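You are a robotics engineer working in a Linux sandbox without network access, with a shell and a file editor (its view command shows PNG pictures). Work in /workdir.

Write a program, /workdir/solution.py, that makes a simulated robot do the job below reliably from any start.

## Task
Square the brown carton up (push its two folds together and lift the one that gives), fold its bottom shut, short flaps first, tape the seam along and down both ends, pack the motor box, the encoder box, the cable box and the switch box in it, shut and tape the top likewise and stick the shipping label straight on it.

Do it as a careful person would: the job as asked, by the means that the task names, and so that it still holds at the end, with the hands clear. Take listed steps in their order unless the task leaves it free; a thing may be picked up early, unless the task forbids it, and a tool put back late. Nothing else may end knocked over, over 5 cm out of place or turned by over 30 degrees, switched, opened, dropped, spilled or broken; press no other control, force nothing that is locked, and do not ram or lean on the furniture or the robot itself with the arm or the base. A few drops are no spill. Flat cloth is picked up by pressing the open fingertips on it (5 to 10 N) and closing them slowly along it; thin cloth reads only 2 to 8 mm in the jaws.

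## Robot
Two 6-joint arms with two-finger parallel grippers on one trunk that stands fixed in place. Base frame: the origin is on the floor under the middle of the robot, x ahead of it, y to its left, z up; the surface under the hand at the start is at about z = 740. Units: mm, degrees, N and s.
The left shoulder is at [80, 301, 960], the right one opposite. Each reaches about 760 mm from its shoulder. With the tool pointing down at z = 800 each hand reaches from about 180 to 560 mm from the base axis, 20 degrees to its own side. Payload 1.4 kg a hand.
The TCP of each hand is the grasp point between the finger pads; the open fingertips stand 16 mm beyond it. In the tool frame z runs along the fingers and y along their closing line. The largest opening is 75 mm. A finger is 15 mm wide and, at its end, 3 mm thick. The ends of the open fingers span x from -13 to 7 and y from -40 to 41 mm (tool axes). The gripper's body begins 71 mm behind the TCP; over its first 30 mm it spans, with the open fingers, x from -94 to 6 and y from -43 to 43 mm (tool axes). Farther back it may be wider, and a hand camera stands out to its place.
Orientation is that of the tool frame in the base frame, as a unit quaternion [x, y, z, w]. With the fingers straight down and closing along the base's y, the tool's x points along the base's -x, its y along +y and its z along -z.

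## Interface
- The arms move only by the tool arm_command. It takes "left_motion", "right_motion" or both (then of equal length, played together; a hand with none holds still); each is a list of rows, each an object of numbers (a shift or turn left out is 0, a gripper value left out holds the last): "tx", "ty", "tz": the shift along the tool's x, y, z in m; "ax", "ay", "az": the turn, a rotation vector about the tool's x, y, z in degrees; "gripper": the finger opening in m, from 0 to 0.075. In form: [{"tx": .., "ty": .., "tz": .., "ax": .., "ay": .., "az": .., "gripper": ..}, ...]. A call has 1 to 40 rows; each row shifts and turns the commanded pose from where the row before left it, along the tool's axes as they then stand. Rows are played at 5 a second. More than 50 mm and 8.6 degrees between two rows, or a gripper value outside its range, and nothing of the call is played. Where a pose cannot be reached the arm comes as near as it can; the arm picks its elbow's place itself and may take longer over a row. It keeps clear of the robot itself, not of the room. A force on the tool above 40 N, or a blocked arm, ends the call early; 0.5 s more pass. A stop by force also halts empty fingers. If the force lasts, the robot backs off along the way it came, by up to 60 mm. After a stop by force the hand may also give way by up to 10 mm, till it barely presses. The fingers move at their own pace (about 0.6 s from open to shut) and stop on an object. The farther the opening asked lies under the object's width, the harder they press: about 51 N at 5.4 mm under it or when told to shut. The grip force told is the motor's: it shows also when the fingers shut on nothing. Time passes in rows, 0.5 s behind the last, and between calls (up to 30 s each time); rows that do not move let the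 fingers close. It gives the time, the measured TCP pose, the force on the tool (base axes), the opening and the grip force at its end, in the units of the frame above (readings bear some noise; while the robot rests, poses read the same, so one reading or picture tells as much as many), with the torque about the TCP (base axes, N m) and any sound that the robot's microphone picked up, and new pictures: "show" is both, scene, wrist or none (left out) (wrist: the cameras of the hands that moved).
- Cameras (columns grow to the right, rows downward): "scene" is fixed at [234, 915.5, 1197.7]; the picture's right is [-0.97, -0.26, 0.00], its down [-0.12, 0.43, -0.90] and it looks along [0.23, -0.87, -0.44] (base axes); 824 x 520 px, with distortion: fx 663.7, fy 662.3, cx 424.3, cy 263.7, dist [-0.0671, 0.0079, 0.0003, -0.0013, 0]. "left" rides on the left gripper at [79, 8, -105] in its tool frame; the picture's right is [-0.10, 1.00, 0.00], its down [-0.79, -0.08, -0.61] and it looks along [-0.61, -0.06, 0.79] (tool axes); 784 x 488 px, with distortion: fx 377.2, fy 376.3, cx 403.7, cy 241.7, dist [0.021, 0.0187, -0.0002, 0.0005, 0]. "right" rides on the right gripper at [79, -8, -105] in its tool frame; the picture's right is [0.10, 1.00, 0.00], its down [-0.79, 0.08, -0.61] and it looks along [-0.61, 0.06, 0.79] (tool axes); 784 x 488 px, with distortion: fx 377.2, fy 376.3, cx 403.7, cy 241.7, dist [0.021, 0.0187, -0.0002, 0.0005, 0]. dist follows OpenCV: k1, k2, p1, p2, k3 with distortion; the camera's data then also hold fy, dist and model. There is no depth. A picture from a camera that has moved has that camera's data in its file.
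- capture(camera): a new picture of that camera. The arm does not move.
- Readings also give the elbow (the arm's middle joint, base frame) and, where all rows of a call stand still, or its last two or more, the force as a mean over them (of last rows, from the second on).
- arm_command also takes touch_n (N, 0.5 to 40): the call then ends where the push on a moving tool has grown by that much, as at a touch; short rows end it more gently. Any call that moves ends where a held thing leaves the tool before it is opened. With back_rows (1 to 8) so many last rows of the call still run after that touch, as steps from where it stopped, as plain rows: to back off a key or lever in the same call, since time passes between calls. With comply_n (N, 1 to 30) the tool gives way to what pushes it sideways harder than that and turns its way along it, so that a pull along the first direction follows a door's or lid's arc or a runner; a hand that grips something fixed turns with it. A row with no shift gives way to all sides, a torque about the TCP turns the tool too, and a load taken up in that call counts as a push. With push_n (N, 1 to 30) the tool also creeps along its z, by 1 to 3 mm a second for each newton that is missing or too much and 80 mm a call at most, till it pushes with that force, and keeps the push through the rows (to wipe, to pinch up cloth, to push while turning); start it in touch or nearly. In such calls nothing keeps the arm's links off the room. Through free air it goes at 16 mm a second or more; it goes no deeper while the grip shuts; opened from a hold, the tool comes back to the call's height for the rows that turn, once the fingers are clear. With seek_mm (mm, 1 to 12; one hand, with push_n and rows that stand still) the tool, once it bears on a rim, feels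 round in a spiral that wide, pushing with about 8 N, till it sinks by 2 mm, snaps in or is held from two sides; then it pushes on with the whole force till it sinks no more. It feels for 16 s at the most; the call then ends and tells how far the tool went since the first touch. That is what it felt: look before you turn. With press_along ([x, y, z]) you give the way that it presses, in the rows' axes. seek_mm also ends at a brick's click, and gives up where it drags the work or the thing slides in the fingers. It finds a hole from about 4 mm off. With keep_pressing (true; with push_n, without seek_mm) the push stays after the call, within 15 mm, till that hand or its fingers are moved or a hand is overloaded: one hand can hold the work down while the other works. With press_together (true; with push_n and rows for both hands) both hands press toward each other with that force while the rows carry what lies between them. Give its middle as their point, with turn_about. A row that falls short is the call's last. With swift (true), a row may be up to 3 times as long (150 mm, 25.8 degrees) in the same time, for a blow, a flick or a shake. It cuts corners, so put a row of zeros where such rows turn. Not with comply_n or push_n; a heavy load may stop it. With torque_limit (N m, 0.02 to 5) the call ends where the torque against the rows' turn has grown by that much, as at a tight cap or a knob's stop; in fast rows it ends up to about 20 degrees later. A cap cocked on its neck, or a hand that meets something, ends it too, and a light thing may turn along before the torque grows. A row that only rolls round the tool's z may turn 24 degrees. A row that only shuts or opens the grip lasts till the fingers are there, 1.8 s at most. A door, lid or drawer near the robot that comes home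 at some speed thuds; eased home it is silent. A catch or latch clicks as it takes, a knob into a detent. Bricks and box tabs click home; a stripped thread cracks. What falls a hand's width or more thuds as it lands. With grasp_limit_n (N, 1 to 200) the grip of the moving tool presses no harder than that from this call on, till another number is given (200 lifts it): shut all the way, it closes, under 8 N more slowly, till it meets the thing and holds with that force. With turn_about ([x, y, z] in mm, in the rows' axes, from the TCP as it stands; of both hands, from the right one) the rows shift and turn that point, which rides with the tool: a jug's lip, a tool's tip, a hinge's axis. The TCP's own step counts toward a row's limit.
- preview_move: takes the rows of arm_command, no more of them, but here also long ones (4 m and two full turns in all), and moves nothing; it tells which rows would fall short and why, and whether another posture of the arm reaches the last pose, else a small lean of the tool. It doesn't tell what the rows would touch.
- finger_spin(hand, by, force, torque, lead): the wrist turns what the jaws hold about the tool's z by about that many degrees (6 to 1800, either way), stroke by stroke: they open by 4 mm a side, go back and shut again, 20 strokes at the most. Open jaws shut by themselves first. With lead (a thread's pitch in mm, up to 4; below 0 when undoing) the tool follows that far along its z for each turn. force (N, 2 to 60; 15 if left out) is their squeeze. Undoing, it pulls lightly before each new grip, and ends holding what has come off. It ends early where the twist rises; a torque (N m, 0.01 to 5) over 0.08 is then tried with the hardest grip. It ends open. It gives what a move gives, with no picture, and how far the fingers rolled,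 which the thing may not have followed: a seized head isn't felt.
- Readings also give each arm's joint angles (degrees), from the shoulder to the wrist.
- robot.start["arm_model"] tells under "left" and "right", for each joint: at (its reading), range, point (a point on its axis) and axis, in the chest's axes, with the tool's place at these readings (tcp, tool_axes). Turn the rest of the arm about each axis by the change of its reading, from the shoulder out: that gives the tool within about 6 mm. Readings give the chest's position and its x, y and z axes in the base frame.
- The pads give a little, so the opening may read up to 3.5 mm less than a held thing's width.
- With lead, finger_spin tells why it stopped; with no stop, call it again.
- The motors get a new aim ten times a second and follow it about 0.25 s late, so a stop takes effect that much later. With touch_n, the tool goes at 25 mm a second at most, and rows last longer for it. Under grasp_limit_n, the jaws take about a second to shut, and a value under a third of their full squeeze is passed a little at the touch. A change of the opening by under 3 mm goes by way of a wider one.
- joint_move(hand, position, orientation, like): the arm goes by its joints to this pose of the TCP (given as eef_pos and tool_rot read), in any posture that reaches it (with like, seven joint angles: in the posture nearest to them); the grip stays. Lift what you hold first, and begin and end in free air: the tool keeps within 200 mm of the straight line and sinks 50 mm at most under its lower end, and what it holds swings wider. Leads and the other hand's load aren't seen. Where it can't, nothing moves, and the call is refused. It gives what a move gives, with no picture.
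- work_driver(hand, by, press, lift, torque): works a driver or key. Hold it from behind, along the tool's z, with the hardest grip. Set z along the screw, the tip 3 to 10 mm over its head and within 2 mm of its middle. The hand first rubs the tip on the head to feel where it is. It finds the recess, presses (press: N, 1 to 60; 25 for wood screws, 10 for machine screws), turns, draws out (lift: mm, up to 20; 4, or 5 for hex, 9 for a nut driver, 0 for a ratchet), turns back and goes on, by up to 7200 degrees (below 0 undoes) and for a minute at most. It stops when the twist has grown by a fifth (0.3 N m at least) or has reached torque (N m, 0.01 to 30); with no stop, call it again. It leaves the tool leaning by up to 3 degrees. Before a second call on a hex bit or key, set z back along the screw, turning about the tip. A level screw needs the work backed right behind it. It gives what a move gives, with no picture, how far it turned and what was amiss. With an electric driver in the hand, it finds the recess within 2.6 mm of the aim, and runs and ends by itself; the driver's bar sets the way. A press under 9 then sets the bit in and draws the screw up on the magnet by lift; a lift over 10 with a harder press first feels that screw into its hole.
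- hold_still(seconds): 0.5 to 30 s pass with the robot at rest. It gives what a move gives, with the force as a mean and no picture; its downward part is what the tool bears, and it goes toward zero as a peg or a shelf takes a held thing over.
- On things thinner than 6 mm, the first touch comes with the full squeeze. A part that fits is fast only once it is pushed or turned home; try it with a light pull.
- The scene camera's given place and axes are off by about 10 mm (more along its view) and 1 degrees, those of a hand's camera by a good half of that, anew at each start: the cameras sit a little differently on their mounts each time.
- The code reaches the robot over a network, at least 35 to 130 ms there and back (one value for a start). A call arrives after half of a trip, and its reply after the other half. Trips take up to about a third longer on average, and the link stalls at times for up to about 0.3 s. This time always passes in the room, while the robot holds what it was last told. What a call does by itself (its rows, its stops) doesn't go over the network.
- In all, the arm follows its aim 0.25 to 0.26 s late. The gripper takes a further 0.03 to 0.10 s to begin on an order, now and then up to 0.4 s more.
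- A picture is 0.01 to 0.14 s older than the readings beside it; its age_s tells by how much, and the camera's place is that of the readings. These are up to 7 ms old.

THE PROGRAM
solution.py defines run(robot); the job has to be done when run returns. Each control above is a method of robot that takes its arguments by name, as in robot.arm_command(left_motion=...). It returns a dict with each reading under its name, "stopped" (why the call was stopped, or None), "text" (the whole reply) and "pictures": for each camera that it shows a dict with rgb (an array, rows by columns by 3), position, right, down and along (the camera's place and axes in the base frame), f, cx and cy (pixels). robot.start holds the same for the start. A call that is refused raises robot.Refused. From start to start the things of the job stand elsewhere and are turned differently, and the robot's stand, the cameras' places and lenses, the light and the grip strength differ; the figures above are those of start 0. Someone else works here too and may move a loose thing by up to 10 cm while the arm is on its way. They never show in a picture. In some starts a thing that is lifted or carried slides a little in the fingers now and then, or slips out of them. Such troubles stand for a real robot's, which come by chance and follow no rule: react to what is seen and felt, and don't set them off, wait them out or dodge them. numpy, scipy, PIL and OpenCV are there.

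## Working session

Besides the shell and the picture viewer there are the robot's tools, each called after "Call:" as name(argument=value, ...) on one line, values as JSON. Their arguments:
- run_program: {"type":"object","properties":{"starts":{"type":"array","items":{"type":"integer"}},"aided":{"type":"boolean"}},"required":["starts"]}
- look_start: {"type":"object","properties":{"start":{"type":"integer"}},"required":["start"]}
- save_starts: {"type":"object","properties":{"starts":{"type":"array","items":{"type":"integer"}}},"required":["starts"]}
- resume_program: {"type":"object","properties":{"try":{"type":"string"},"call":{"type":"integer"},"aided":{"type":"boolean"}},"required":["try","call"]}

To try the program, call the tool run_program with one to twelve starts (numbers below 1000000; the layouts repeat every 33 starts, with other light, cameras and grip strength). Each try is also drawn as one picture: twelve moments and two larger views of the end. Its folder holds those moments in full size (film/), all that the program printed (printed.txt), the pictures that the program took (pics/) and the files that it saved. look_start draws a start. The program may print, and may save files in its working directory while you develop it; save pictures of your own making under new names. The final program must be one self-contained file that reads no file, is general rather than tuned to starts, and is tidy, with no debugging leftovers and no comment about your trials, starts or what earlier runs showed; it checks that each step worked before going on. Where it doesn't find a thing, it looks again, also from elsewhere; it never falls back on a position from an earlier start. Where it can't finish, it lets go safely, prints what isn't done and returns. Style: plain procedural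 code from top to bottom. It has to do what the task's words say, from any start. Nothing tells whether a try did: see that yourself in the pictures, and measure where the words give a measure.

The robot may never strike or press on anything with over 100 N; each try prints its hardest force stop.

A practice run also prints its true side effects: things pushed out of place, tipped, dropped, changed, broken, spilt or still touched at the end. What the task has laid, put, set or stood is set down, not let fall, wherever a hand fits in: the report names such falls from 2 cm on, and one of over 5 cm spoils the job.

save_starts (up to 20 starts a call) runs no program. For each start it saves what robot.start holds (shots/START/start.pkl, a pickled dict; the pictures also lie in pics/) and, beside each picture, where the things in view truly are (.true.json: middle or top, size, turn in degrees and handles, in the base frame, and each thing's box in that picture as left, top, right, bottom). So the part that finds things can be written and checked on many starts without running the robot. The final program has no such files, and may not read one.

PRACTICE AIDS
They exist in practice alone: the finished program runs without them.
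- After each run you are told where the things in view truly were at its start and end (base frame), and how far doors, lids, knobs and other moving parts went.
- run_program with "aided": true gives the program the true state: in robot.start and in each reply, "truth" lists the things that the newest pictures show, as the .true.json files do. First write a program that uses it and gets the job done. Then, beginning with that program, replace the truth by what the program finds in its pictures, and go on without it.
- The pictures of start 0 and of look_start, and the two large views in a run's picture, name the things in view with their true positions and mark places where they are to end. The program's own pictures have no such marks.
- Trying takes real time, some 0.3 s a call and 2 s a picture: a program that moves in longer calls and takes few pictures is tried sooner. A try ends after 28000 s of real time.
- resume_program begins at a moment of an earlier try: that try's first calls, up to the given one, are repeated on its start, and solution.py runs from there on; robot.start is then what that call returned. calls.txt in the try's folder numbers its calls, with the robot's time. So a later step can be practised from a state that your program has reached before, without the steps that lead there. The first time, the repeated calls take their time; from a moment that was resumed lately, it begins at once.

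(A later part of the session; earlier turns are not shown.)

```bash
cd /workdir && cat src/vision.py; cat tools/dry.py tools/replay.py
```

```text
# ---------------------------------------------------------------- pictures
# A view is a picture of a hand's camera, split by colour, together with the arm's readings at that moment.

COLOURS = {
    "card": lambda r, b, light: (r - b > 0.44) & (r > 0.1) & (r < 0.75) & (b < -0.8 * r),
    "orange": lambda r, b, light: (r > 0.42) & (b < -0.5 * r) & (b > -1.25 * r),
    "red": lambda r, b, light: (r > 0.35) & (b > -0.35 * r),
    "gun red": lambda r, b, light: (r > 0.35) & (b > -0.35 * r),
    "blue": lambda r, b, light: (r < -0.18) & (b > 0.24),
    "green": lambda r, b, light: (r < -0.33) & (b < -0.15),
    "yellow": lambda r, b, light: (r < 0.15) & (b < -1.2),
    "white": lambda r, b, light: (light > 1.4) & (abs(r) < 0.2) & (abs(b) < 0.25),
    "dark": lambda r, b, light: light < 0.65,
    "grey": lambda r, b, light: (light > 0.55) & (light < 1.4) & (abs(r) < 0.05) & (abs(b) < 0.07)}
BOX_COLOUR = {"motor box": "blue", "encoder box": "green", "cable box": "orange", "switch box": "red"}
COARSE = 4
FINGER_CORNERS = np.array([(-14, -1, 17), (8, -1, 17), (-14, 4, 17), (8, 4, 17), (-38, -1, -8), (-80, -1, -60), (-80, 24, -60),
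                           (8, -1, -72), (8, 25, -66)], float)


def mount_of(side, errors):
    place, axes = state["mount"][side]
    return place + errors[CAMERA_PLACE], from_rotvec(errors[CAMERA_TURN]) @ axes


def camera_pose(view, errors=None):
    """Where the camera of a view truly was, given its arm's errors."""
    side, q = view["side"], view["joints"][view["side"]]
    errors = state["errors"][side] if errors is None else errors
    key = errors.tobytes()
    if view.get("errors") != key:
        (p, R), (place, axes) = pose_for(side, q + unread(q, errors)), mount_of(side, errors)
        view.update(errors=key, camera=(p + errors[SEAT] - state["errors"][side][SEAT] + R @ place, R @ axes))
    return view["camera"]


def project(view, camera, points):
    f, fy, cx, cy, k1, k2 = view["lens"]
    q = (points - camera[0]) @ camera[1]
    xy = q[:, :2] / np.maximum(q[:, 2:], 15)
    square = np.minimum((xy * xy).sum(1, keepdims=True), 2.0)
    return xy * (1 + k1 * square + k2 * square ** 2) * (f, fy) + (cx, cy)


def rays(view, camera, pixels):
    f, fy, cx, cy, k1, k2 = view["lens"]
    xy = (pixels - vec(cx, cy)) / (f, fy)
    square = (xy * xy).sum(-1, keepdims=True)
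    d = np.concatenate([xy / (1 + k1 * square + k2 * square ** 2), np.ones_like(square)], -1) @ camera[1].T
    return d / np.linalg.norm(d, axis=-1, keepdims=True)


def at_height(view, pixels, height):
    """The points at a height that pixels of a view show."""
    camera = camera_pose(view)
    d = rays(view, camera, pixels)
    return camera[0] + d * (height - camera[0][2]) / np.minimum(d[..., 2:], -0.02)


def unhidden(view):
    """The part of a view, coarsely, that the robot's own arms and platform do not cover."""
    rows, columns = view["shape"]
    pixels = COARSE * (np.dstack(np.meshgrid(np.arange(columns // COARSE), np.arange(rows // COARSE))) + 0.5)
    camera = camera_pose(view)
    d, fingers = rays(view, camera, pixels), np.zeros(pixels.shape[:2], np.uint8)
    mount = mount_of(view["side"], state["errors"][view["side"]])
    for mirror in (vec(1, 1, 1), vec(1, -1, 1)):
        corners = project(view, mount, (FINGER_CORNERS + view["widths"][view["side"]] / 2 * Y) * mirror)
        cv2.fillConvexPoly(fingers, cv2.convexHull((corners / COARSE).astype(np.int32)), 1)
    free = cv2.dilate(fingers, np.ones((5, 5), np.uint8)) == 0
    for height in (TABLE, min(860, camera[0][2])):
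        free &= at_height(view, pixels, height)[..., 0] > 172
    for side in SIDES:
        q = view["joints"][side]
        balls, radii = body(side, (q + unread(q, state["errors"][side]))[None], vec(view["widths"][side]))
        first = 2 * len(FINGER_BALLS) if side == view["side"] else 0
        balls, radii = balls[0, first:] - camera[0], radii[first:] + (0 if side == view["side"] else 12)
        distances = np.linalg.norm(balls, axis=1)
        apart = distances > radii + 25
        free &= (d @ (balls[apart] / distances[apart, None]).T < np.sqrt(1 - (radii / distances)[apart] ** 2)).all(-1)
    return free


def snapshot(side):
    shot = picture(side)
    place, axes = state["mount"][side]
    R = camera_axes(shot) @ axes.T
    q = joints_for(side, shot["position"] - R @ place + state["errors"][side][SEAT], R)
    view = {"side": side, "shape": shot["rgb"].shape[:2], "masks": {}, "widths": {hand: opening(hand) for hand in SIDES},
            "joints": {side: q, OTHER[side]: read_joints(OTHER[side])},
            "lens": (shot["f"], shot.get("fy", shot["f"]), shot["cx"], shot["cy"], *shot.get("dist", (0, 0))[:2])}
    view["free"] = unhidden(view)
    rgb = cv2.GaussianBlur(shot["rgb"].astype(np.float32), (0, 0), 0.9) + 6
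    hues = np.dstack([np.log(rgb[..., 0] / rgb[..., 1]), np.log(rgb[..., 2] / rgb[..., 1]), rgb.mean(2)])
    rows, columns = np.nonzero(view["free"])
    middling = (abs(at_height(view, COARSE * np.column_stack([columns, rows]), TABLE) - vec(450, 50, 0))[:, :2] < (170, 430)).all(1)
    samples = hues[COARSE * rows[middling], COARSE * columns[middling]]
    samples = samples[(abs(samples[:, 0] - 0.05) < 0.17) & (abs(samples[:, 1] + 0.1) < 0.22) & (samples[:, 2] > 65)]
    if len(samples) > 400:
        state["greys"][side].append(np.median(samples, axis=0))
    grey = np.median(state["greys"][side] or [(0.05, -0.1, 105)], axis=0)
    r, b, light = hues[..., 0] - grey[0], hues[..., 1] - grey[1], hues[..., 2] / grey[2]
    view.update(warmth=(r - b).astype(np.float16), light=np.log(light).astype(np.float16))
    for colour, test in COLOURS.items():
        view["masks"][colour] = (test(r, b, light) & ((rgb.max(2) > 26) | (colour == "dark"))).astype(np.uint8)
    return view


def outlines(mask, least=40):
    closed = cv2.morphologyEx(mask, cv2.MORPH_CLOSE, np.ones((5, 5), np.uint8))
    contours = cv2.findContours(closed, cv2.RETR_LIST, cv2.CHAIN_APPROX_SIMPLE)[0]
    return [cv2.convexHull(contour)[:, 0] for contour in contours if -cv2.contourArea(contour, True) > least]


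def blobs(view, colour):
    """The convex outlines of the patches of a colour, together with the white labels printed on them."""
    if (colour, "blobs") not in view:
        hulls = outlines(view["masks"][colour])
        if colour == "white":
            hulls = [hull for hull in hulls if hull.min() > 1 and (hull.max(0) < vec(*view["shape"][::-1]) - 2).all()]
        elif colour in BOX_COLOUR.values() and hulls:
            mask = np.zeros(view["shape"], np.uint8)
            for hull in hulls:
                cv2.fillConvexPoly(mask, hull, 1)
                for label in blobs(view, "white"):
                    touching = sum(cv2.pointPolygonTest(hull, point.tolist(), True) > -4 for point in label.astype(float))
                    if touching > 1 and cv2.contourArea(label) < 3 * cv2.contourArea(hull):
                        cv2.fillConvexPoly(mask, label, 1)
            hulls = outlines(mask)
        view[colour, "blobs"] = hulls
    return view[colour, "blobs"]


def layer(view, colour):
    """A view's mask of a colour with print and labels filled in, fine and as coarse votes for and against."""
    if (colour, "layer") not in view:
        mask = view["masks"][colour].copy()
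        for hull in blobs(view, colour) if colour not in ("card", "grey") else ():
            cv2.fillConvexPoly(mask, hull, 255)
        mask = 255 * np.minimum(mask, 1)
        view[colour, "layer"] = (cv2.GaussianBlur(mask, (0, 0), 1.0),
                                 cv2.resize(mask, view["free"].shape[::-1], interpolation=cv2.INTER_AREA))
    fine, coarse = view[colour, "layer"]
    return fine, (coarse / np.float32(127.5) - 1) * view["free"]


# ---------------------------------------------------------------- fitting shapes to views
# A shape is a list of convex parts, each given by its corners; a place is its x, y and yaw on the table.

def block(x, y, z):
    return np.array([(a, b, c) for a in x for b in y for c in z], float)


def disc(x, y, radius, heights):
    return np.array([(x + radius * np.cos(a), y + radius * np.sin(a), z) for a in np.arange(20) * np.pi / 10 for z in heights])


def placed(points, place):
    c, s = np.cos(np.radians(place[2])), np.sin(np.radians(place[2]))
    return points @ np.array([(c, s, 0), (-s, c, 0), (0, 0, 1)]) + (place[0], place[1], TABLE + (place[3] if len(place) > 3 else 0))


def silhouette(view, camera, shape, place, scale):
    mask = np.zeros((view["shape"][0] // scale, view["shape"][1] // scale), np.uint8)
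    for part in shape:
        points = placed(part, place)
        if ((points - camera[0]) @ camera[1][:, 2]).max() > 40:
            pixels = np.clip((project(view, camera, points) + 0.5) / scale - 0.5, -1500, 1500)
            cv2.fillConvexPoly(mask, cv2.convexHull(np.round(8 * pixels).astype(np.int32)), 1, shift=3)
    return mask


def search(views, shape, colour, starts, steps=(16, 8, 4)):
    """Places near the starts, best first, where the shape covers most of its colour and has least of it around."""
    cameras, worths = [camera_pose(view) for view in views], [layer(view, colour)[1] for view in views]
    size = np.linalg.norm(np.concatenate(shape)[:, :2], axis=1).max()

    def votes(place):
        total = 0.0
        for view, camera, worth in zip(views, cameras, worths):
            mask = silhouette(view, camera, shape, place, COARSE)
            x, y, w, h = cv2.boundingRect(mask)
            near = np.s_[max(y - 3, 0):y + h + 3, max(x - 3, 0):x + w + 3]
            around = cv2.dilate(mask[near], np.ones((7, 7), np.uint8)) > mask[near]
            total += worth[near][mask[near] > 0].sum() - 0.7 * np.maximum(worth[near][around], 0).sum()
        return total

    best = sorted(((votes(place), *place) for place in starts), reverse=True)[:10]
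    for step in steps:
        for k, (score, *place) in enumerate(best):
            for _ in range(12):
                trials = [place + sign * step * way for sign in (1, -1) for way in (X, Y, 70 / size * Z)]
                trial = max((votes(trial), *trial) for trial in trials)
                if trial[0] <= score:
                    break
                score, *place = best[k] = trial
        best.sort(reverse=True)
        best = [one for k, one in enumerate(best) if all(np.abs(np.subtract(one, other)[1:]).max() > 2 * step for other in best[:k])][:5]
    return [vec(*place) for _, *place in best]


def find_edges(view, camera, shape, place, colour, reach):
    """Points on the shape's outline, with the nearest edge of its colour across it: points, pixels, normals, found."""
    points, tangents, middles = [], [], []
    for part in shape:
        corners = placed(part, place) - camera[0]
        q = corners @ tool(corners.mean(0), camera[1][:, 0])
        ring = part[cv2.convexHull((500 * q[:, :2] / np.maximum(q[:, 2:], 5)).astype(np.float32), returnPoints=False)[:, 0]]
        for a, b in zip(ring, np.roll(ring, 1, axis=0)):
            count = max(1, int(400 * np.linalg.norm(b - a) / np.linalg.norm(corners.mean(0)) / 9))
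            points += [a + (k + 0.5) / count * (b - a) for k in range(count)]
            tangents += [(b - a) / (np.linalg.norm(b - a) + 1e-9)] * count
            middles += [part.mean(0)] * count
    points, tangents, middles = np.array(points), np.array(tangents), np.array(middles)
    pixels, along, inward = (project(view, camera, placed(points + step, place)) for step in (0, tangents, (middles - points) / 100))
    normals = (along - pixels)[:, ::-1] * (1, -1)
    normals *= -np.sign((normals * (inward - pixels)).sum(1, keepdims=True)) / (np.linalg.norm(normals, axis=1, keepdims=True) + 1e-9)
    steps = np.arange(-reach - 2, reach + 2.1, 0.5)
    lines = (pixels[:, None] + steps[:, None] * normals[:, None]).astype(np.float32)

    def along_lines(image, scale=1, outside=0):
        return cv2.remap(image.astype(np.float32), (lines + 0.5) / scale - 0.5, None, cv2.INTER_LINEAR, borderValue=outside)

    seen = along_lines(view["free"], COARSE) > 0.99
    profile = along_lines(layer(view, colour)[0]) / 255
    falls = (profile[:, :-8] - profile[:, 8:]) * seen[:, :-8] * seen[:, 8:]
    nearest = (falls * (1 - 0.4 * abs(steps[4:-4]) / reach)).argmax(1)
    weights = np.maximum(falls - 0.3, 0) * (abs(np.arange(falls.shape[1]) - nearest[:, None]) <= 5)
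    shift = weights @ steps[4:-4] / (weights.sum(1) + 1e-9)
    middle = len(steps) // 2
    outline = (seen[:, middle - 6] & seen[:, middle + 6] & ((placed(points, place) - camera[0]) @ camera[1][:, 2] > 40)
               & (along_lines(silhouette(view, camera, shape, place, 1))[:, middle + 7] < 0.5))
    found = falls[np.arange(len(points)), nearest] > 0.6
    return points[outline], (pixels + shift[:, None] * normals)[outline], normals[outline], found[outline]


def adjust(sights, guess, spreads, unpack, reaches, more_misses=lambda x: ()):
    """Fit unknowns so that outlines fall on edges; returns them, their uncertainty and the share of outline that fits.

    sights are (view, shape, colour); unpack turns the unknowns into a camera pose and a place for each of them."""
    def misses(x, edges):
        return np.concatenate([((project(view, camera, placed(points[found], place)) - pixels[found]) * normals[found]).sum(1)
                               for (view, _, _), (camera, place), (points, pixels, normals, found) in zip(sights, unpack(x), edges)]
                              + [more_misses(x)])

    x, spreads = np.array(guess, float), np.array(spreads, float)
    for reach in reaches:
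        edges = [find_edges(view, camera, shape, place, colour, reach)
                 for (view, shape, colour), (camera, place) in zip(sights, unpack(x))]
        miss = misses(x, edges)
        on_outline = np.arange(len(miss)) < len(miss) - len(more_misses(x))
        slopes = np.column_stack([(misses(x + 0.01 * step, edges) - miss) / 0.01 for step in np.eye(len(x))])
        for tolerance in max(reach / 6, 1.0) * vec(4, 2, 1, 1):
            weights = np.where(on_outline, 1 / (1 + (miss / tolerance) ** 2) / 6, 1)
            information = slopes.T @ (weights[:, None] * slopes) + np.diag(spreads ** -2)
            x = x - np.linalg.solve(information, slopes.T @ (weights * miss) + (x - guess) / spreads ** 2)
            miss = misses(x, edges)
    fitting = (abs(miss[on_outline]) < 3.5).sum() / max(sum(len(found) for *_, found in edges), 12)
    return x, np.sqrt(np.diag(np.linalg.inv(information))), fitting


def refine(views, shape, colour, place, reaches=(14, 8, 5)):
    cameras = [camera_pose(view) for view in views]
    return adjust([(view, shape, colour) for view in views], place, (40, 40, 25, 6)[:len(place)],
                  lambda x: [(camera, x) for camera in cameras], reaches)


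def showing(views, shape, place, most=6):
    """The views that show most of a shape at this place, and from steepest above."""
    def worth(view):
        camera = camera_pose(view)
        steepness = unit(camera[0] - placed(np.concatenate(shape), place).mean(0))[2]
        return np.sqrt((silhouette(view, camera, shape, place, COARSE) * view["free"]).sum()) * max(steepness - 0.2, 0)

    ranked = sorted(((worth(view), k) for k, view in enumerate(views)), reverse=True)
    return [views[k] for value, k in ranked[:most] if value > 0.4 * ranked[0][0]]


def best_fit(views, shape, colour, starts, vague=3.0):
    """The share of a shape's outline that fits the views at its best place near the starts, and that place."""
    best = 0.0, None
    for place in search(views, shape, colour, starts)[:3]:
        best_views = showing(views, shape, place)
        if best_views and best[0] < 0.6:
            place, spread, fitting = refine(best_views, shape, colour, place)
            dev_fit(colour, place, spread, fitting, len(best_views))
            if fitting > best[0] and spread[:2].max() < vague:
                best = fitting, place
    return best


def locate(views, shape, colour, starts, least=0.55, vague=3.0):
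    fitting, place = best_fit(views, shape, colour, starts, vague)
    return place if fitting > least else None


def coverage(views, shape, place, colour, but=()):
    """The share of a shape's visible silhouette, apart from another shape's, that has a colour."""
    votes = np.concatenate([layer(view, colour)[1][view["free"] & (
        silhouette(view, camera_pose(view), shape, place, COARSE) > silhouette(view, camera_pose(view), but, place, COARSE))]
        for view in views])
    return (votes > 0).sum() / max(len(votes), 1)


def require_still_there(sides, shape, colour, middle, yaw, what):
    """Check from where the hands stand that a thing's outline is still where it was seen."""
    views, place = [snapshot(side) for side in sides], vec(*middle[:2], yaw)
    now, _, fitting = refine(views, shape, colour, place, (24, 14, 8))
    dev_note('still there', now - place, fitting, coverage(views, shape, place, colour))
    require(fitting > 0.4 and np.abs(now - place).max() < 14, f"the {what} is no longer where it was seen")


def spots_of(views, colour, height, least=300, most=20000):
    """Where the patches of a colour would lie if they were at a height; least and most bound their area in mm2."""
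    spots = []
    for view in views:
        for hull in blobs(view, colour):
            spot = at_height(view, hull.mean(0), TABLE + height)
            area = cv2.contourArea(hull) * (np.linalg.norm(spot - camera_pose(view)[0]) / view["lens"][0]) ** 2
            if least < area < most and 160 < spot[0] < 950 and abs(spot[1]) < 700:
                if all(np.linalg.norm(spot[:2] - other) > 15 for other in spots):
                    spots.append(spot[:2])
    return spots


def starts_at(spots, yaws, local=(0, 0)):
    """Places that put a point of a shape on each of the spots."""
    return [(*(spot - placed(vec(*local, 0), (0, 0, yaw))[:2]), yaw) for spot in spots for yaw in yaws]


def on_table(place):
    return vec(place[0], place[1], TABLE), place[2]


def around(middle, yaw, reach=100, step=50, turns=(0,)):
    return [(middle[0] + x, middle[1] + y, yaw + a) for x in range(-reach, reach + 1, step)
            for y in range(-reach, reach + 1, step) for a in turns]


# ---------------------------------------------------------------- looking

def look_pose(side, target, distance, azimuth, elevation, roll=0.0):
    """The tool pose from which the camera sees a target just beyond the fingers."""
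    d = np.cos(np.radians(elevation)) * heading(azimuth) - np.sin(np.radians(elevation)) * Z
    return at(target - distance * d, turn(d, roll) @ tool(d, -Z) @ turn(Y, 26), state["mount"][side][0])


def view_pose(side, target, distance, azimuth, elevation, roll=0):
    """The free pose for looking at a target that is nearest to the one wished for; a stretched arm would shake."""
    options = [(abs(more) / 6 + abs(aside) / 3 + abs(steeper) + abs(other - roll) / 5,
                distance + more, azimuth + aside, elevation + steeper, other)
               for more in (-100, -50, 0, 50, 120, 200) for aside in range(-60, 61, 15) for steeper in range(-32, 41, 8)
               for other in (0, 25, -25) if 26 < elevation + steeper < 87]
    for _, *option in sorted(options):
        pose = look_pose(side, target, *option)
        if margin(side, *pose) > 6 and joints_for(side, *pose)[2] > 62:
            joints = {side: joints_for(side, *pose)[None], OTHER[side]: joints_for(OTHER[side], *measured(OTHER[side]))[None]}
            if gaps_along(joints, dict.fromkeys(SIDES, vec(75)), [side]).min() > 25:
                return pose
    raise Failed(f"the {side} hand has no room to look from")


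def look_from(**poses):
    with suppress(OutOfReach):
        swing(grips={side: 75 for side in poses if not state["carried"][side]}, **poses)
    for side in poses:
        settle(side)
    if any(np.linalg.norm(measured(side)[0] - aim(side)[0]) > 6.5 for side in poses):
        wait(0.7)
    return [snapshot(side) for side in poses]


def find(what, side, targets, distance, place_in):
    """Look at the targets, then at the first one from other sides, till place_in finds a place in the views.

    Close to the robot's platform the camera looks from steeper above, so that the platform hides nothing."""
    views = []
    for target, more, aside, elevation in ([(targets[0], 0, 0, 62)] + [(target, 100, 0, 54) for target in targets[1:]]
                                           + [(targets[0], 100, aside, 54) for aside in (40, -40)]):
        elevation += np.interp(target[0], (230, 320), (22, 0))
        views += look_from(**{side: view_pose(side, target, distance + more, bearing(target - SHOULDER[side]) + aside, elevation)})
        place = place_in(views)
        if place is not None:
            return place
    raise Failed(f"the {what} is nowhere to be seen")
"""dry run of the whole job with a fake robot and perfect perception: dry.py layout... """
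import sys,pickle,numpy as np,os,json,glob,time
os.chdir('/tmp')
src=''.join(l for f in 'motion vision find carton tape boxes label job'.split() for l in open(f'/workdir/src/{f}.py') if not __import__('re').match(r'\s*dev(_[a-z]+)?\(',l))
G=globals(); exec(src,G); np.set_printoptions(precision=0,suppress=True)
class Fake:
    Refused=KeyError
    def __init__(s):
        s.start=pickle.load(open('/workdir/shots/4/start.pkl','rb')); s.r=dict(s.start); s.t=0
        s.P={d:(np.array(s.r[d+'_eef_pos']),Rotation.from_quat(s.r[d+'_tool_rot']).as_matrix()) for d in SIDES}
    def out(s):
        for d in SIDES:
            p,R=s.P[d]; q=joints_for(d,p,R); sg=SIGN[d]
            s.r.update({d+'_eef_pos':list(p),d+'_tool_rot':list(Rotation.from_matrix(R).as_quat()),d+'_joint angles':[-sg*q[0],q[1],0,q[2],q[3],90+sg*q[4],-sg*q[5]]})
        s.r.update(time=round(s.t,1),stopped=None,text='',heard='rip'); return dict(s.r)
    def arm_command(s,**k):
        n=0
        for d in SIDES:
            for r in k.get(d+'_motion',[]):
                p,R=s.P[d]; t=np.array([r['tx'],r['ty'],r['tz']])*1000; a=np.array([r['ax'],r['ay'],r['az']])
                if np.linalg.norm(t)>50 or np.linalg.norm(a)>8.6: print('ROW TOO LONG',d,t,a,p)
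                s.P[d]=(p+R@t,R@from_rotvec(a))
                if 'gripper' in r: s.r[d+'_gripper_width']=r['gripper']*1000
            n=max(n,len(k.get(d+'_motion',[])))
        s.t+=n*0.2+0.6; return s.out()
    def joint_move(s,**k): return s.out()
    def hold_still(s,seconds): s.t+=seconds; return s.out()
_require=require
def require(c,t):
    if any(k in t for k in('reach','path','room')): _require(c,t)
def survey():
    S=pickle.load(open(f'/workdir/surveys/{L}.pkl','rb'))
    state.update({k:S[k] for k in('size','room','table','table_edge','gun','gun_at_first','label','carton','stage')},packed=[],seen=False)
    if os.environ.get('NOISE'):
        rng=np.random.default_rng(int(os.environ['NOISE'])*100+L); J=lambda m,y:(m+vec(*rng.normal(0,4,2),0),y+rng.normal(0,1.2))
        for n in BOX_SIZE: note_box(n,*J(*state['room'][n][:2]))
        note_gun(*J(*state['gun'])); note_label(*J(*state['label'])); note_carton('flat',*J(*state['carton'])); state['table_edge']+=rng.normal(4,3)
def snapshot(side): state['robot'].t+=0.1; PICS[0]+=1; return None
def find_carton(*stages,sides=SIDES): carton_views(sides); note_carton(stages[0],*state['carton'],seen=True)
def find(what,side,targets,distance,place_in):
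    t=targets[0]; look_from(**{side:view_pose(side,t,distance,bearing(t-SHOULDER[side]),62)})
    m,y=state['gun'] if what=='tape gun' else state['label'] if what=='label' else state['room'][what][:2]; return vec(*m[:2],y)
def locate(views,shape,colour,starts,*a): return np.mean(starts,0)
def coverage(v,shape,*a): return 0 if shape is LABEL_ON_FEEDER else 1
def require_still_there(*a): pass
def grasp_gun(hover,near,at_handle): swing(right=hover,grips={'right':64}); move(right=[near,at_handle]); grip(right=21); state['gun_touched']=True
def flaps_stand(*a): return False
def find_rolled_carton(): find_carton(state['stage'])
def apart(*a): return 390
class Heard(str):
    def __contains__(s,x): return True
def holds_box(): return state['box'] is not None
_sb,_db,_sg,_play,_fp=set_box_down,drag_box,shift_gun,play,free_path
def set_box_down(n,m,*a): EV.append(f'{n[0]}>{m[:2]}'); _sb(n,m,*a)
def drag_box(n,g,*a): EV.append(f"{n[0]}~{g[:2]}r{a[0]}"); _db(n,g,*a)
def shift_gun(g,y): EV.append(f'G{g[:2]}{y:.0f}'); _sg(g,y)
def caller():
    fr=sys._getframe(2)
    while fr.f_code.co_name in('play','move','swing','grip','rest','look_from'): fr=fr.f_back
    return fr.f_code.co_name
def play(paths,*a,**k):
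    for side,path in paths.items():
        m=min(margin(side,*p) for p in path)
        if m<-1: LOW[caller()+side[0].upper()]=min(LOW.get(caller()+side[0].upper(),0),round(m))
    return _play(paths,*a,**k)
def free_path(ends,widths,moving):
    t=time.process_time(); j=_fp(ends,widths,moving); g=gaps_along(j,widths,moving); t=time.process_time()-t
    N=['arms']+[s[0]+':'+str(n) for s in moving for n in {**FIXTURES,**state['room']}]
    gm=np.where([n[2:]=='carton' for n in N],99,g.min(0))
    if gm.min()<3 or t>4: LOW['plan '+caller()]=f'{gm.min():.0f} {N[gm.argmin()]} {t:.0f}s'
    return j
JOB[0]=('s',survey)
for L in map(int,sys.argv[1:]):
    EV=[]; LOW={}; PICS=[0]; f=Fake(); begin(f); t=time.process_time(); res='ok'
    for name,step,*a in JOB:
        try: step(*a)
        except Failed as e: res=f'FAIL {name}: {e}'; pickle.dump({k:v for k,v in state.items() if k not in('robot','reading')},open(f'/tmp/fail{L}.pkl','wb')); break
    print(L,res,f't={f.t:.0f} pics {PICS[0]} cpu {time.process_time()-t:.0f}',state['square'][0],state['top'][0],*EV,LOW,flush=True)
"""exec this; replay(run, start) surveys from a run's saved pictures; view('123_left') makes a view of a picture"""
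import sys,pickle,numpy as np,os,json,glob,re
os.chdir('/workdir')
src=''.join(l for f in 'motion vision find carton tape boxes label job'.split() for l in open(f'/workdir/src/{f}.py') if not re.match(r'\s*dev(_[a-z]+)?\(',l))
exec(src,globals()); np.set_printoptions(precision=1,suppress=True,linewidth=200)
def shot_of(path):
    d=json.load(open(path[:-4]+'.json')); d={k:(np.array(v) if isinstance(v,list) else v) for k,v in d.items()}
    d['rgb']=cv2.imread(path)[...,::-1].copy(); return d
class Fake:
    Refused=KeyError
    def __init__(s,run,start):
        s.start=pickle.load(open(f'/workdir/shots/{start}/start.pkl','rb')); s.r=dict(s.start); s.run=run
        s.P={d:(np.array(s.r[d+'_eef_pos']),Rotation.from_quat(s.r[d+'_tool_rot']).as_matrix()) for d in SIDES}
        s.pics=[p for p in sorted(glob.glob(f'/workdir/runs/{run}/pics/*.png')) if '/000_' not in p]; s.k=0
    def out(s):
        for d in SIDES:
            p,R=s.P[d]; q=joints_for(d,p+state['errors'][d][SEAT],R); sg=SIGN[d]
            s.r.update({d+'_eef_pos':list(p),d+'_tool_rot':list(Rotation.from_matrix(R).as_quat()),d+'_joint angles':[-sg*q[0],q[1],0,q[2],q[3],90+sg*q[4],-sg*q[5]]})
        s.r.update(stopped=None,text='',heard='rip'); return dict(s.r)
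    def arm_command(s,**k):
        for d in SIDES:
            for r in k.get(d+'_motion',[]):
                p,R=s.P[d]; t=np.array([r['tx'],r['ty'],r['tz']])*1000; a=np.array([r['ax'],r['ay'],r['az']])
                s.P[d]=(p+R@t,R@from_rotvec(a))
                if 'gripper' in r: s.r[d+'_gripper_width']=r['gripper']*1000
        return s.out()
    def joint_move(s,**k): return s.out()
    def hold_still(s,seconds): return s.out()
    def capture(s,camera):
        p=s.pics[s.k]; s.k+=1; assert camera in p[-10:],(camera,p); s.last=p
        return {'pictures':{camera:shot_of(p)}}
def replay(run,start):
    f=Fake(run,start); begin(f); survey(); return f
def view(name,width=75,other=None):
    f=state['robot']; f.k=f.pics.index(f'/workdir/runs/{f.run}/pics/{name}.png'); side=name[4:]
    o=OTHER[side]; f.P[o]=other or REST[o]; f.r[side+'_gripper_width']=width; state['reading']=f.out()
    return snapshot(side)
def tool_of(v):
    q=v['joints'][v['side']]; return pose_for(v['side'],q+unread(q,state['errors'][v['side']]))
def keep(run): pickle.dump({k:v for k,v in state.items() if k not in('robot',)},open(f'/tmp/rep_{run}.pkl','wb'))
def again(run,start):
    f=Fake(run,start)
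    if os.path.exists(f'/tmp/rep_{run}.pkl'): state.update(pickle.load(open(f'/tmp/rep_{run}.pkl','rb')),robot=f)
    else: replay(run,start); keep(run)
    return state['robot']
```

```bash
cd /workdir && cat src/carton.py && grep -n "TAPING_YAW" src/*.py | head -20
```

```text
# ---------------------------------------------------------------- squaring and moving the carton

LONG, WIDE = 240.0, 170.0  # from fold to fold
SQUARE_YAW, TAPING_YAW = -90.0, -35.0
FINGER_EDGE = vec(7, 0, 14)


def axes_of(yaw):
    """Level directions along the carton's length (to the robot's right) and across it (away from the robot)."""
    return heading(yaw), heading(yaw + 90)


def apart(local=FINGERTIP):
    return np.linalg.norm(tip("right", local) - tip("left", local))


def require_held(span, local=FINGERTIP, tolerance=20):
    """Check that the fingertips stand as far apart as the carton between them is long."""
    dev_note('apart', apart(local), span)
    require(abs(apart(local) - span) < tolerance, "the hands have no hold of the carton")


def reaching(side, spot, R, axis, local=FINGERTIP, enough=14):
    """The pose at a spot, leant about an axis as far as the arm's reach calls for."""
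    poses = [at(spot, turn(axis, lean) @ R, local) for lean in range(0, 41, 2)]
    return max(poses, key=lambda pose: min(margin(side, *pose), enough))


def right_fold(fold, yaw, angle):
    return fold + (LONG + WIDE * np.cos(np.radians(angle))) * heading(yaw) + WIDE * np.sin(np.radians(angle)) * Z


def squeeze_poses(fold, yaw, angle, push, straddle=False, gap=0.0, lift=0.0):
    """Both hands on the carton's two folds, with the short walls raised to an angle; fold is the left one.

    The flat carton gives only if the left fingertip pushes low on its fold and the right finger overhangs the other."""
    u, frame, rise = heading(yaw), turn(Z, yaw + 90), np.clip((angle - 15) / 45, 0, 1)
    corner = right_fold(fold, yaw, angle)
    along = unit(corner - fold)
    spot = fold - (3 + 2 * rise + gap) * u + (7 * rise - 5 + lift) * Z
    left = pressing("left", reaching("left", spot, frame @ turn(X, -24 - 12 * rise) @ DOWN, u),
                    push * along - min(push, 4 - 3 * rise) * Z)
    if straddle:
        outer = vec(0, -37.5, 14)
        spot = corner + (6 - 10 * np.clip((90 - angle) / 20, 0, 1)) * u - 15 * Z
        return {"left": left, "right": pressing("right", at(spot, frame @ turn(X, 20) @ leaning(0, 25), outer), -push * along, outer)}
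    spot = corner + (6 + gap) * u + (lift - 9 - 6 * rise) * Z
    return {"left": left, "right": pressing("right", reaching("right", spot, frame @ turn(X, 19 * rise - 4) @ DOWN, u), -push * along)}


def left_fold(middle, yaw, angle=0):
    return middle - (LONG + WIDE * np.cos(np.radians(angle))) / 2 * heading(yaw) + 4 * Z


def fingertips_on(side, point, roll=0):
    """The closed fingertips on a level face, tilted as the distance calls for; tilted by over 45 degrees they would slip."""
    out = point - SHOULDER[side]
    R = leaning(bearing(out), np.interp(np.hypot(*out[:2]), (420, 630), (10, 40)), roll)
    return at(point, R, (5 * np.cos(np.radians(roll)), 0, 15))


def drag_flat(middle, yaw, goal):
    """Drag the flat carton over the table under the fingertips of both hands."""
    beyond_middle = np.clip(320 - middle[0] + 130 * abs(heading(yaw)[0]), 0, 100)

    def spot(side, t):
        u, v = axes_of(yaw + t * (SQUARE_YAW - yaw))
        return middle + t * (goal - middle) - SIGN[side] * 130 * u + beyond_middle * v + 9 * Z

    def hands(t, lift=0.0, push=0.0, pull=0.0):
        return {side: pressing(side, fingertips_on(side, spot(side, t) + lift * Z), pull * unit(spot(side, 1) - spot(side, 0)) - push * Z)
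                for side in SIDES}

    swing(grips={"left": 0, "right": 0}, **hands(0, 50))
    move(speed=60, **both([hands(0, -3), hands(0, 0, 6)]))
    move(speed=80, **both([hands(t, 0, 6, 2.7) for t in np.linspace(0.1, 1, 6)]))
    move(speed=120, **both([hands(1), hands(1, 50)]))


def rising(fold, yaw, angles, most, torque):
    """Waypoints that raise the short walls through these angles, pushing so as to put this torque (N m) on the folds."""
    return both([squeeze_poses(fold, yaw, angle, min(most, 10 * torque / np.sin(np.radians(angle)))) for angle in angles])


def take_folds(middle, yaw, angle):
    """Set the closed fingertips on the two folds of the carton as it lies; returns the left fold."""
    fold, gap, low = left_fold(middle, yaw, angle), 9 + angle / 3, max(angle - 6, 1.4)
    swing(grips={"left": 0, "right": 0}, **squeeze_poses(fold, yaw, low, 0, gap=gap, lift=110))
    if angle == 0:
        require_still_there(SIDES, FLAT_CARTON, "card", middle, yaw, "carton")
    move(**squeeze_poses(fold, yaw, low, 0, gap=gap, lift=14))
    move(speed=30, **squeeze_poses(fold, yaw, low, 0, gap=gap, lift=-5))
    move(speed=50, **squeeze_poses(fold, yaw, low, 6))
    require_held(np.linalg.norm(right_fold(fold, yaw, angle) - fold) + 6, tolerance=20 + angle / 2)
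    return fold


def crack_open(fold, yaw):
    """Push the two folds together and lift the right one; push harder for as long as the carton stays flat."""
    for push, torque in ((21, 0.68), (25, 0.85)):
        move(speed=70, **both([squeeze_poses(fold, yaw, 8, now) for now in (6, push, push, push)]))
        move(speed=40, **rising(fold, yaw, (11, 14, 17, 20, 23, 26), push, torque))
        dev('26')
        move(speed=80, **rising(fold, yaw, (30, 35, 40, 45), push, 0.6))
        dev_note('cracked', push, apart())
        if apart() < 400:
            return
        move(speed=80, **rising(fold, yaw, (35, 25, 15, 8), 7, torque))
    move(speed=50, **both([squeeze_poses(fold, yaw, 1.4, 4), squeeze_poses(fold, yaw, 1.4, 0, gap=9)]))
    raise Failed("the carton does not give")


def raise_walls(fold, yaw, first):
    """Raise the short walls from an angle on, and bend them past square so that they stay."""
    u, frame, inner = heading(yaw), turn(Z, yaw + 90), vec(0, 39, 14)

    def astride(angle, push=0.0):
        return squeeze_poses(fold, yaw, angle, push, straddle=True)

    def on_top(angle, down, along=0.0):
        spot = right_fold(fold, yaw, angle) - 68 * u + 3 * Z
        R = frame @ turn(X, np.interp(angle, (94, 125), (20, 3))) @ leaning(0, 25)
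        return pressing("right", at(spot, R, inner), -down * Z - along * u, inner)

    move(speed=80, **rising(fold, yaw, range(first + 5, 91, 5), 17, 0.45))
    dev('arc')
    require_held(292, tolerance=30)
    wait(2)
    move(speed=150, **both([squeeze_poses(fold, yaw, angle, push) for angle, push in ((70, 1.5), (50, 0.5), (35, 0), (20, 0))]))
    dev('back')
    seat = astride(22)["right"]
    move(right=[shifted(aim("right"), 15 * u + 60 * Z), shifted(seat, 15 * u + 80 * Z)])
    grip(2, right=75)
    move(speed=100, right=shifted(seat, 10 * u))
    dev('seat')
    move(speed=120, **both([astride(angle, 3) for angle in (27, 35, 45, 55, 65, 75, 85, 94)]))
    dev('94')
    move(speed=60, right=on_top(94, 7, 2))
    move(left=[shifted(aim("left"), 50 * Z - 30 * u), REST["left"]])
    dev('top')
    move(speed=100, right=[on_top(100, 7, 1.5), on_top(110, 6.5, 0.5), on_top(120, 5), on_top(128, 5), on_top(135, 5)])
    dev('135')
    wait(3)
    move(speed=100, right=[on_top(125, 2), on_top(112, 1), on_top(100, 0), shifted(on_top(90, 0), 50 * Z)])


def wall_hold(side, point, yaw, pitch, gap=0.0, push=0.0):
    """Both open fingertips on a short wall; the fingers stand 34 degrees off its normal and are pitched about it."""
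    u, v = axes_of(yaw)
    n, a, b = SIGN[side] * u, np.radians(34), np.radians(pitch)
    R = tool(np.cos(a) * n + np.sin(a) * (np.cos(b) * v - np.sin(b) * Z), n)
    return pressing(side, at(point - (LONG / 2 + 4 + gap) * n, R, FINGER_EDGE), push * (n + 0.08 * Z), FINGER_EDGE)


def quarter_turn(middle, yaw, below, ahead, grasp):
    """Take the carton by its short walls and roll it away from the robot by 90 degrees, onto the station.

    below and ahead tell how far it reaches from its walls' middle, grasp where it is held (ahead, up).
    Two fingertips on each wall keep it from swivelling and from folding up under the squeeze."""
    def hold(t, lift=0.0, gap=0.0, push=0.0, ease=0.0):
        a, heading_now = np.radians(90 * t), yaw + (SQUARE_YAW - yaw) * t
        point = middle + (state["square"] - middle) * t + (below * np.cos(a) + ahead * np.sin(a) + lift) * Z
        point = point + turn(heading(heading_now), -90 * t) @ (grasp[0] * heading(heading_now + 90) + grasp[1] * Z)
        pitch = np.interp(middle[0], (360, 440), (35, 29)) + 90 * t - ease
        return {side: wall_hold(side, point, heading_now, pitch, gap, push) for side in SIDES}

    swing(grips={"left": 75, "right": 75}, **hold(0, 60, 55))
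    move(**hold(0, 0, 28))
    move(speed=60, **hold(0, push=7))
    dev('held')
    require_held(248, FINGER_EDGE)
    move(speed=120, spin=30, **both([hold(t, 12, push=7) for t in np.linspace(0, 1, 13)]))
    dev('turned')
    move(speed=40, **hold(1, -3, push=7))
    dev('down')
    require_held(248, FINGER_EDGE)
    move(speed=80, **both([hold(1, 0, 25), hold(1, 25, 55, ease=15), hold(1, 70, 90, ease=40)]))


def slide(middle, yaw, goal, goal_yaw, height, drag=0.7, squeeze=6):
    """Slide the standing carton to another place and heading between two closed fingertips."""
    def touching(side, t, gap, flatter):
        spread, pitch, roll = (55, 95, 90) if side == "left" else (62 + flatter, 42 - 0.6 * flatter, -60)
        u, v = axes_of(yaw + (goal_yaw - yaw) * t)
        n, a, b = SIGN[side] * u, np.radians(spread), np.radians(pitch)
        R = tool(np.cos(a) * n + np.sin(a) * (np.cos(b) * v - np.sin(b) * Z), n) @ turn(Z, roll)
        return at(middle + (goal - middle) * t + (height - TABLE) * Z - (LONG / 2 + 6 + gap) * n, R)

    def hold(t, gap=0.0, push=0.0):
        u, v = axes_of(yaw + (goal_yaw - yaw) * t)
        way = push * u - (t > 0 and push > 0) * drag * np.sign(goal_yaw - yaw) * v
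        return {side: pressing(side, touching(side, t, gap, flatter), SIGN[side] * way) for side in SIDES}

    flatter = max(range(0, 17, 2), key=lambda by: min(8, *(margin("right", *touching("right", t, 28, by)) for t in (0, 1))))
    swing(grips={"left": 0, "right": 0}, **hold(0, 28))
    move(speed=50, **both([hold(0, -4), hold(0, push=2), hold(0, push=squeeze)]))
    require_held(252)
    move(speed=90, spin=25, **both([hold(t, push=squeeze) for t in np.linspace(0, 1, 9)[1:]]))
    dev('slid')
    dev_note('slid', apart())
    move(speed=80, **hold(1, 26))


# ---------------------------------------------------------------- flaps

def on_flap(hinge, inward, angle, radius, gap):
    """A point off the outer face of a flap that is bent in by an angle, and that face's normal."""
    a = np.radians(angle)
    normal = np.sin(a) * Z - np.cos(a) * inward
    return hinge + radius * (np.sin(a) * inward + np.cos(a) * Z) + gap * normal, normal


def bending(angle):
    """The share of its full resistance that a flap puts up at an angle."""
    return min(1.0, (angle + 2) / 17)


def fold_short_flaps(middle, yaw, top, packed):
    """Bend the short flaps far in and hold them, so that they spring back to about level; boxes stop the right one early."""
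    u, _ = axes_of(yaw)

    def hands(angle, push=0.0, radius=58, gap=8):
        poses = {}
        for side in SIDES:
            n, own = SIGN[side] * u, min(angle, 107) if packed and side == "right" else angle
            tilt = np.radians(np.interp(own, (90, 150), (30, 16)))
            spot, normal = on_flap(middle + (top - 6.5 - TABLE) * Z - LONG / 2 * n, n, own, radius, gap)
            pose = reaching(side, spot, tool(np.sin(tilt) * n - np.cos(tilt) * Z, -n), u, (-3, 0, 13), enough=3)
            poses[side] = pressing(side, pose, -push * normal - 5 * (own < angle and push > 0) * Z)
        return poses

    swing(grips={"left": 0, "right": 0}, **hands(0, radius=85, gap=65))
    move(**hands(0, gap=22))
    move(speed=100, **both([hands(angle, 4.3 * bending(angle)) for angle in (0, *np.linspace(15, 154, 10))]))
    dev('short')
    wait(5)
    move(speed=120, **both([hands(angle) for angle in (134, 112, 90, 70)] + [hands(45, radius=75, gap=35)]))
    move(**hands(0, radius=105, gap=62))


def far_flap_pose(middle, yaw, top, angle, push=0.0, along=-45, radius=66, gap=3, width=44, ahead=0.0):
    """The left hand astride the far flap: the pad of its outer finger bends it, the other lands on the near flap."""
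    u, v = axes_of(yaw)
    spot, normal = on_flap(middle + (top - 2.5 - TABLE) * Z + along * u + 86.5 * v, -v, angle, radius, gap)
    return pressing("left", at(spot - width / 2 * v, leaning(yaw, 40)), ahead * u - push * normal)


def fold_long_flaps(middle, yaw, top, packed):
    """Shut the near flap, then the far one; the left hand stays to hold both.

    While the near one is pushed, the left hand braces the empty carton at its far flap. On the packed carton it
    presses the right short flap, which would stand in the way, down on the boxes."""
    u, v = axes_of(yaw)

    def near(angle, push=0.0, radius=62, gap=5, pull=0.0, tilt=50 if packed else 40):
        spot, normal = on_flap(middle + (top - 2.5 - TABLE) * Z + 12 * u - 86.5 * v, v, angle, radius, gap)
        return pressing("right", at(spot, leaning(yaw + 101, tilt, 40)), pull * v - push * normal)

    def near_held(push=17.0, pull=0.0):
        return near(90, push, gap=2, pull=pull, tilt=39)

    def far(angle, push=0.0, **how):
        return far_flap_pose(middle, yaw, top, angle, push, **how)

    def brace(push=0.0, radius=45, gap=3, width=32):
        return far(0, push, along=10, radius=radius, gap=gap, width=width)

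    def hold_down(angle, push=0.0, gap=5, aside=0.0):
        spot, _ = on_flap(middle + (top - 6.5 - TABLE) * Z + LONG / 2 * u + 36 * v, -u, angle, 62, gap)
        return pressing("left", at(spot, turn(u, -aside) @ leaning(yaw, 29), (-3, 0, 13)), -push * Z)

    angles = (0, 8, 16, 24, 32, 40, 50, 60, 70, 80, 90)
    pushes = [near(a, 7.5 * bending(a)) for a in angles[:-2]] + [near(80, 9, gap=3), near(90, 11, gap=2)]
    if packed:
        swing(grips={"left": 0, "right": 0}, left=shifted(hold_down(60), 82 * Z - 30 * u), right=near(0, radius=100, gap=50))
        move(speed=130, left=hold_down(60, gap=20), right=near(0, gap=20))
        move(speed=70, left=[hold_down(70, 2), hold_down(90, 4), hold_down(106, 16, aside=6)])
        move(speed=60, right=pushes)
        move(speed=130, left=[hold_down(95), shifted(hold_down(90), 110 * Z - 30 * u)])
        move(left=far(0, radius=125, gap=14), grips={"left": 44})
        move(speed=110, left=far(0, radius=61, gap=12), right=near_held())
    else:
        swing(grips={"left": 60, "right": 0}, left=brace(radius=135, gap=22, width=60), right=near(0, radius=100, gap=50))
        move(left=brace(gap=22, width=60), right=near(0, gap=20))
        move(left=brace(gap=12), grips={"left": 32})
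        move(speed=60, left=[brace(max(7 * bending(a) * np.cos(np.radians(a + 12)), 0.7)) for a in angles], right=pushes)
        move(speed=110, left=[far(0, along=10, gap=10), far(0, gap=10)], right=near_held(), grips={"left": 44})
    dev('near90')
    angles = (0, 8, 16, 26, 38, 50, 65, 80)
    move(speed=70, left=[far(a, 8.5 * bending(a)) for a in angles],
         right=[near_held(pull=7 * bending(a) * np.cos(np.radians(a))) for a in angles])
    dev('far80')
    move(speed=60, left=far(90, 18, gap=2, ahead=3))
    dev_note('held flaps', tip("left")[2] - top, tip("right")[2] - top)
    state["jammed"] = max(tip(side)[2] for side in SIDES) > top + 16
    require(not state["jammed"], "the long flaps did not go down")
    off = near_held(0)
    move(speed=150, right=[off, shifted(off, 40 * Z - 20 * v), shifted(off, 70 * Z - 150 * v)])
src/carton.py:6:SQUARE_YAW, TAPING_YAW = -90.0, -35.0
src/job.py:24:        state[end] = station(np.arange(x, x - 35, -5), -10, TAPING_YAW, (-124, 124), 89)
src/job.py:97:    goal, goal_yaw = state[station_name], SQUARE_YAW if station_name == "square" else TAPING_YAW
```

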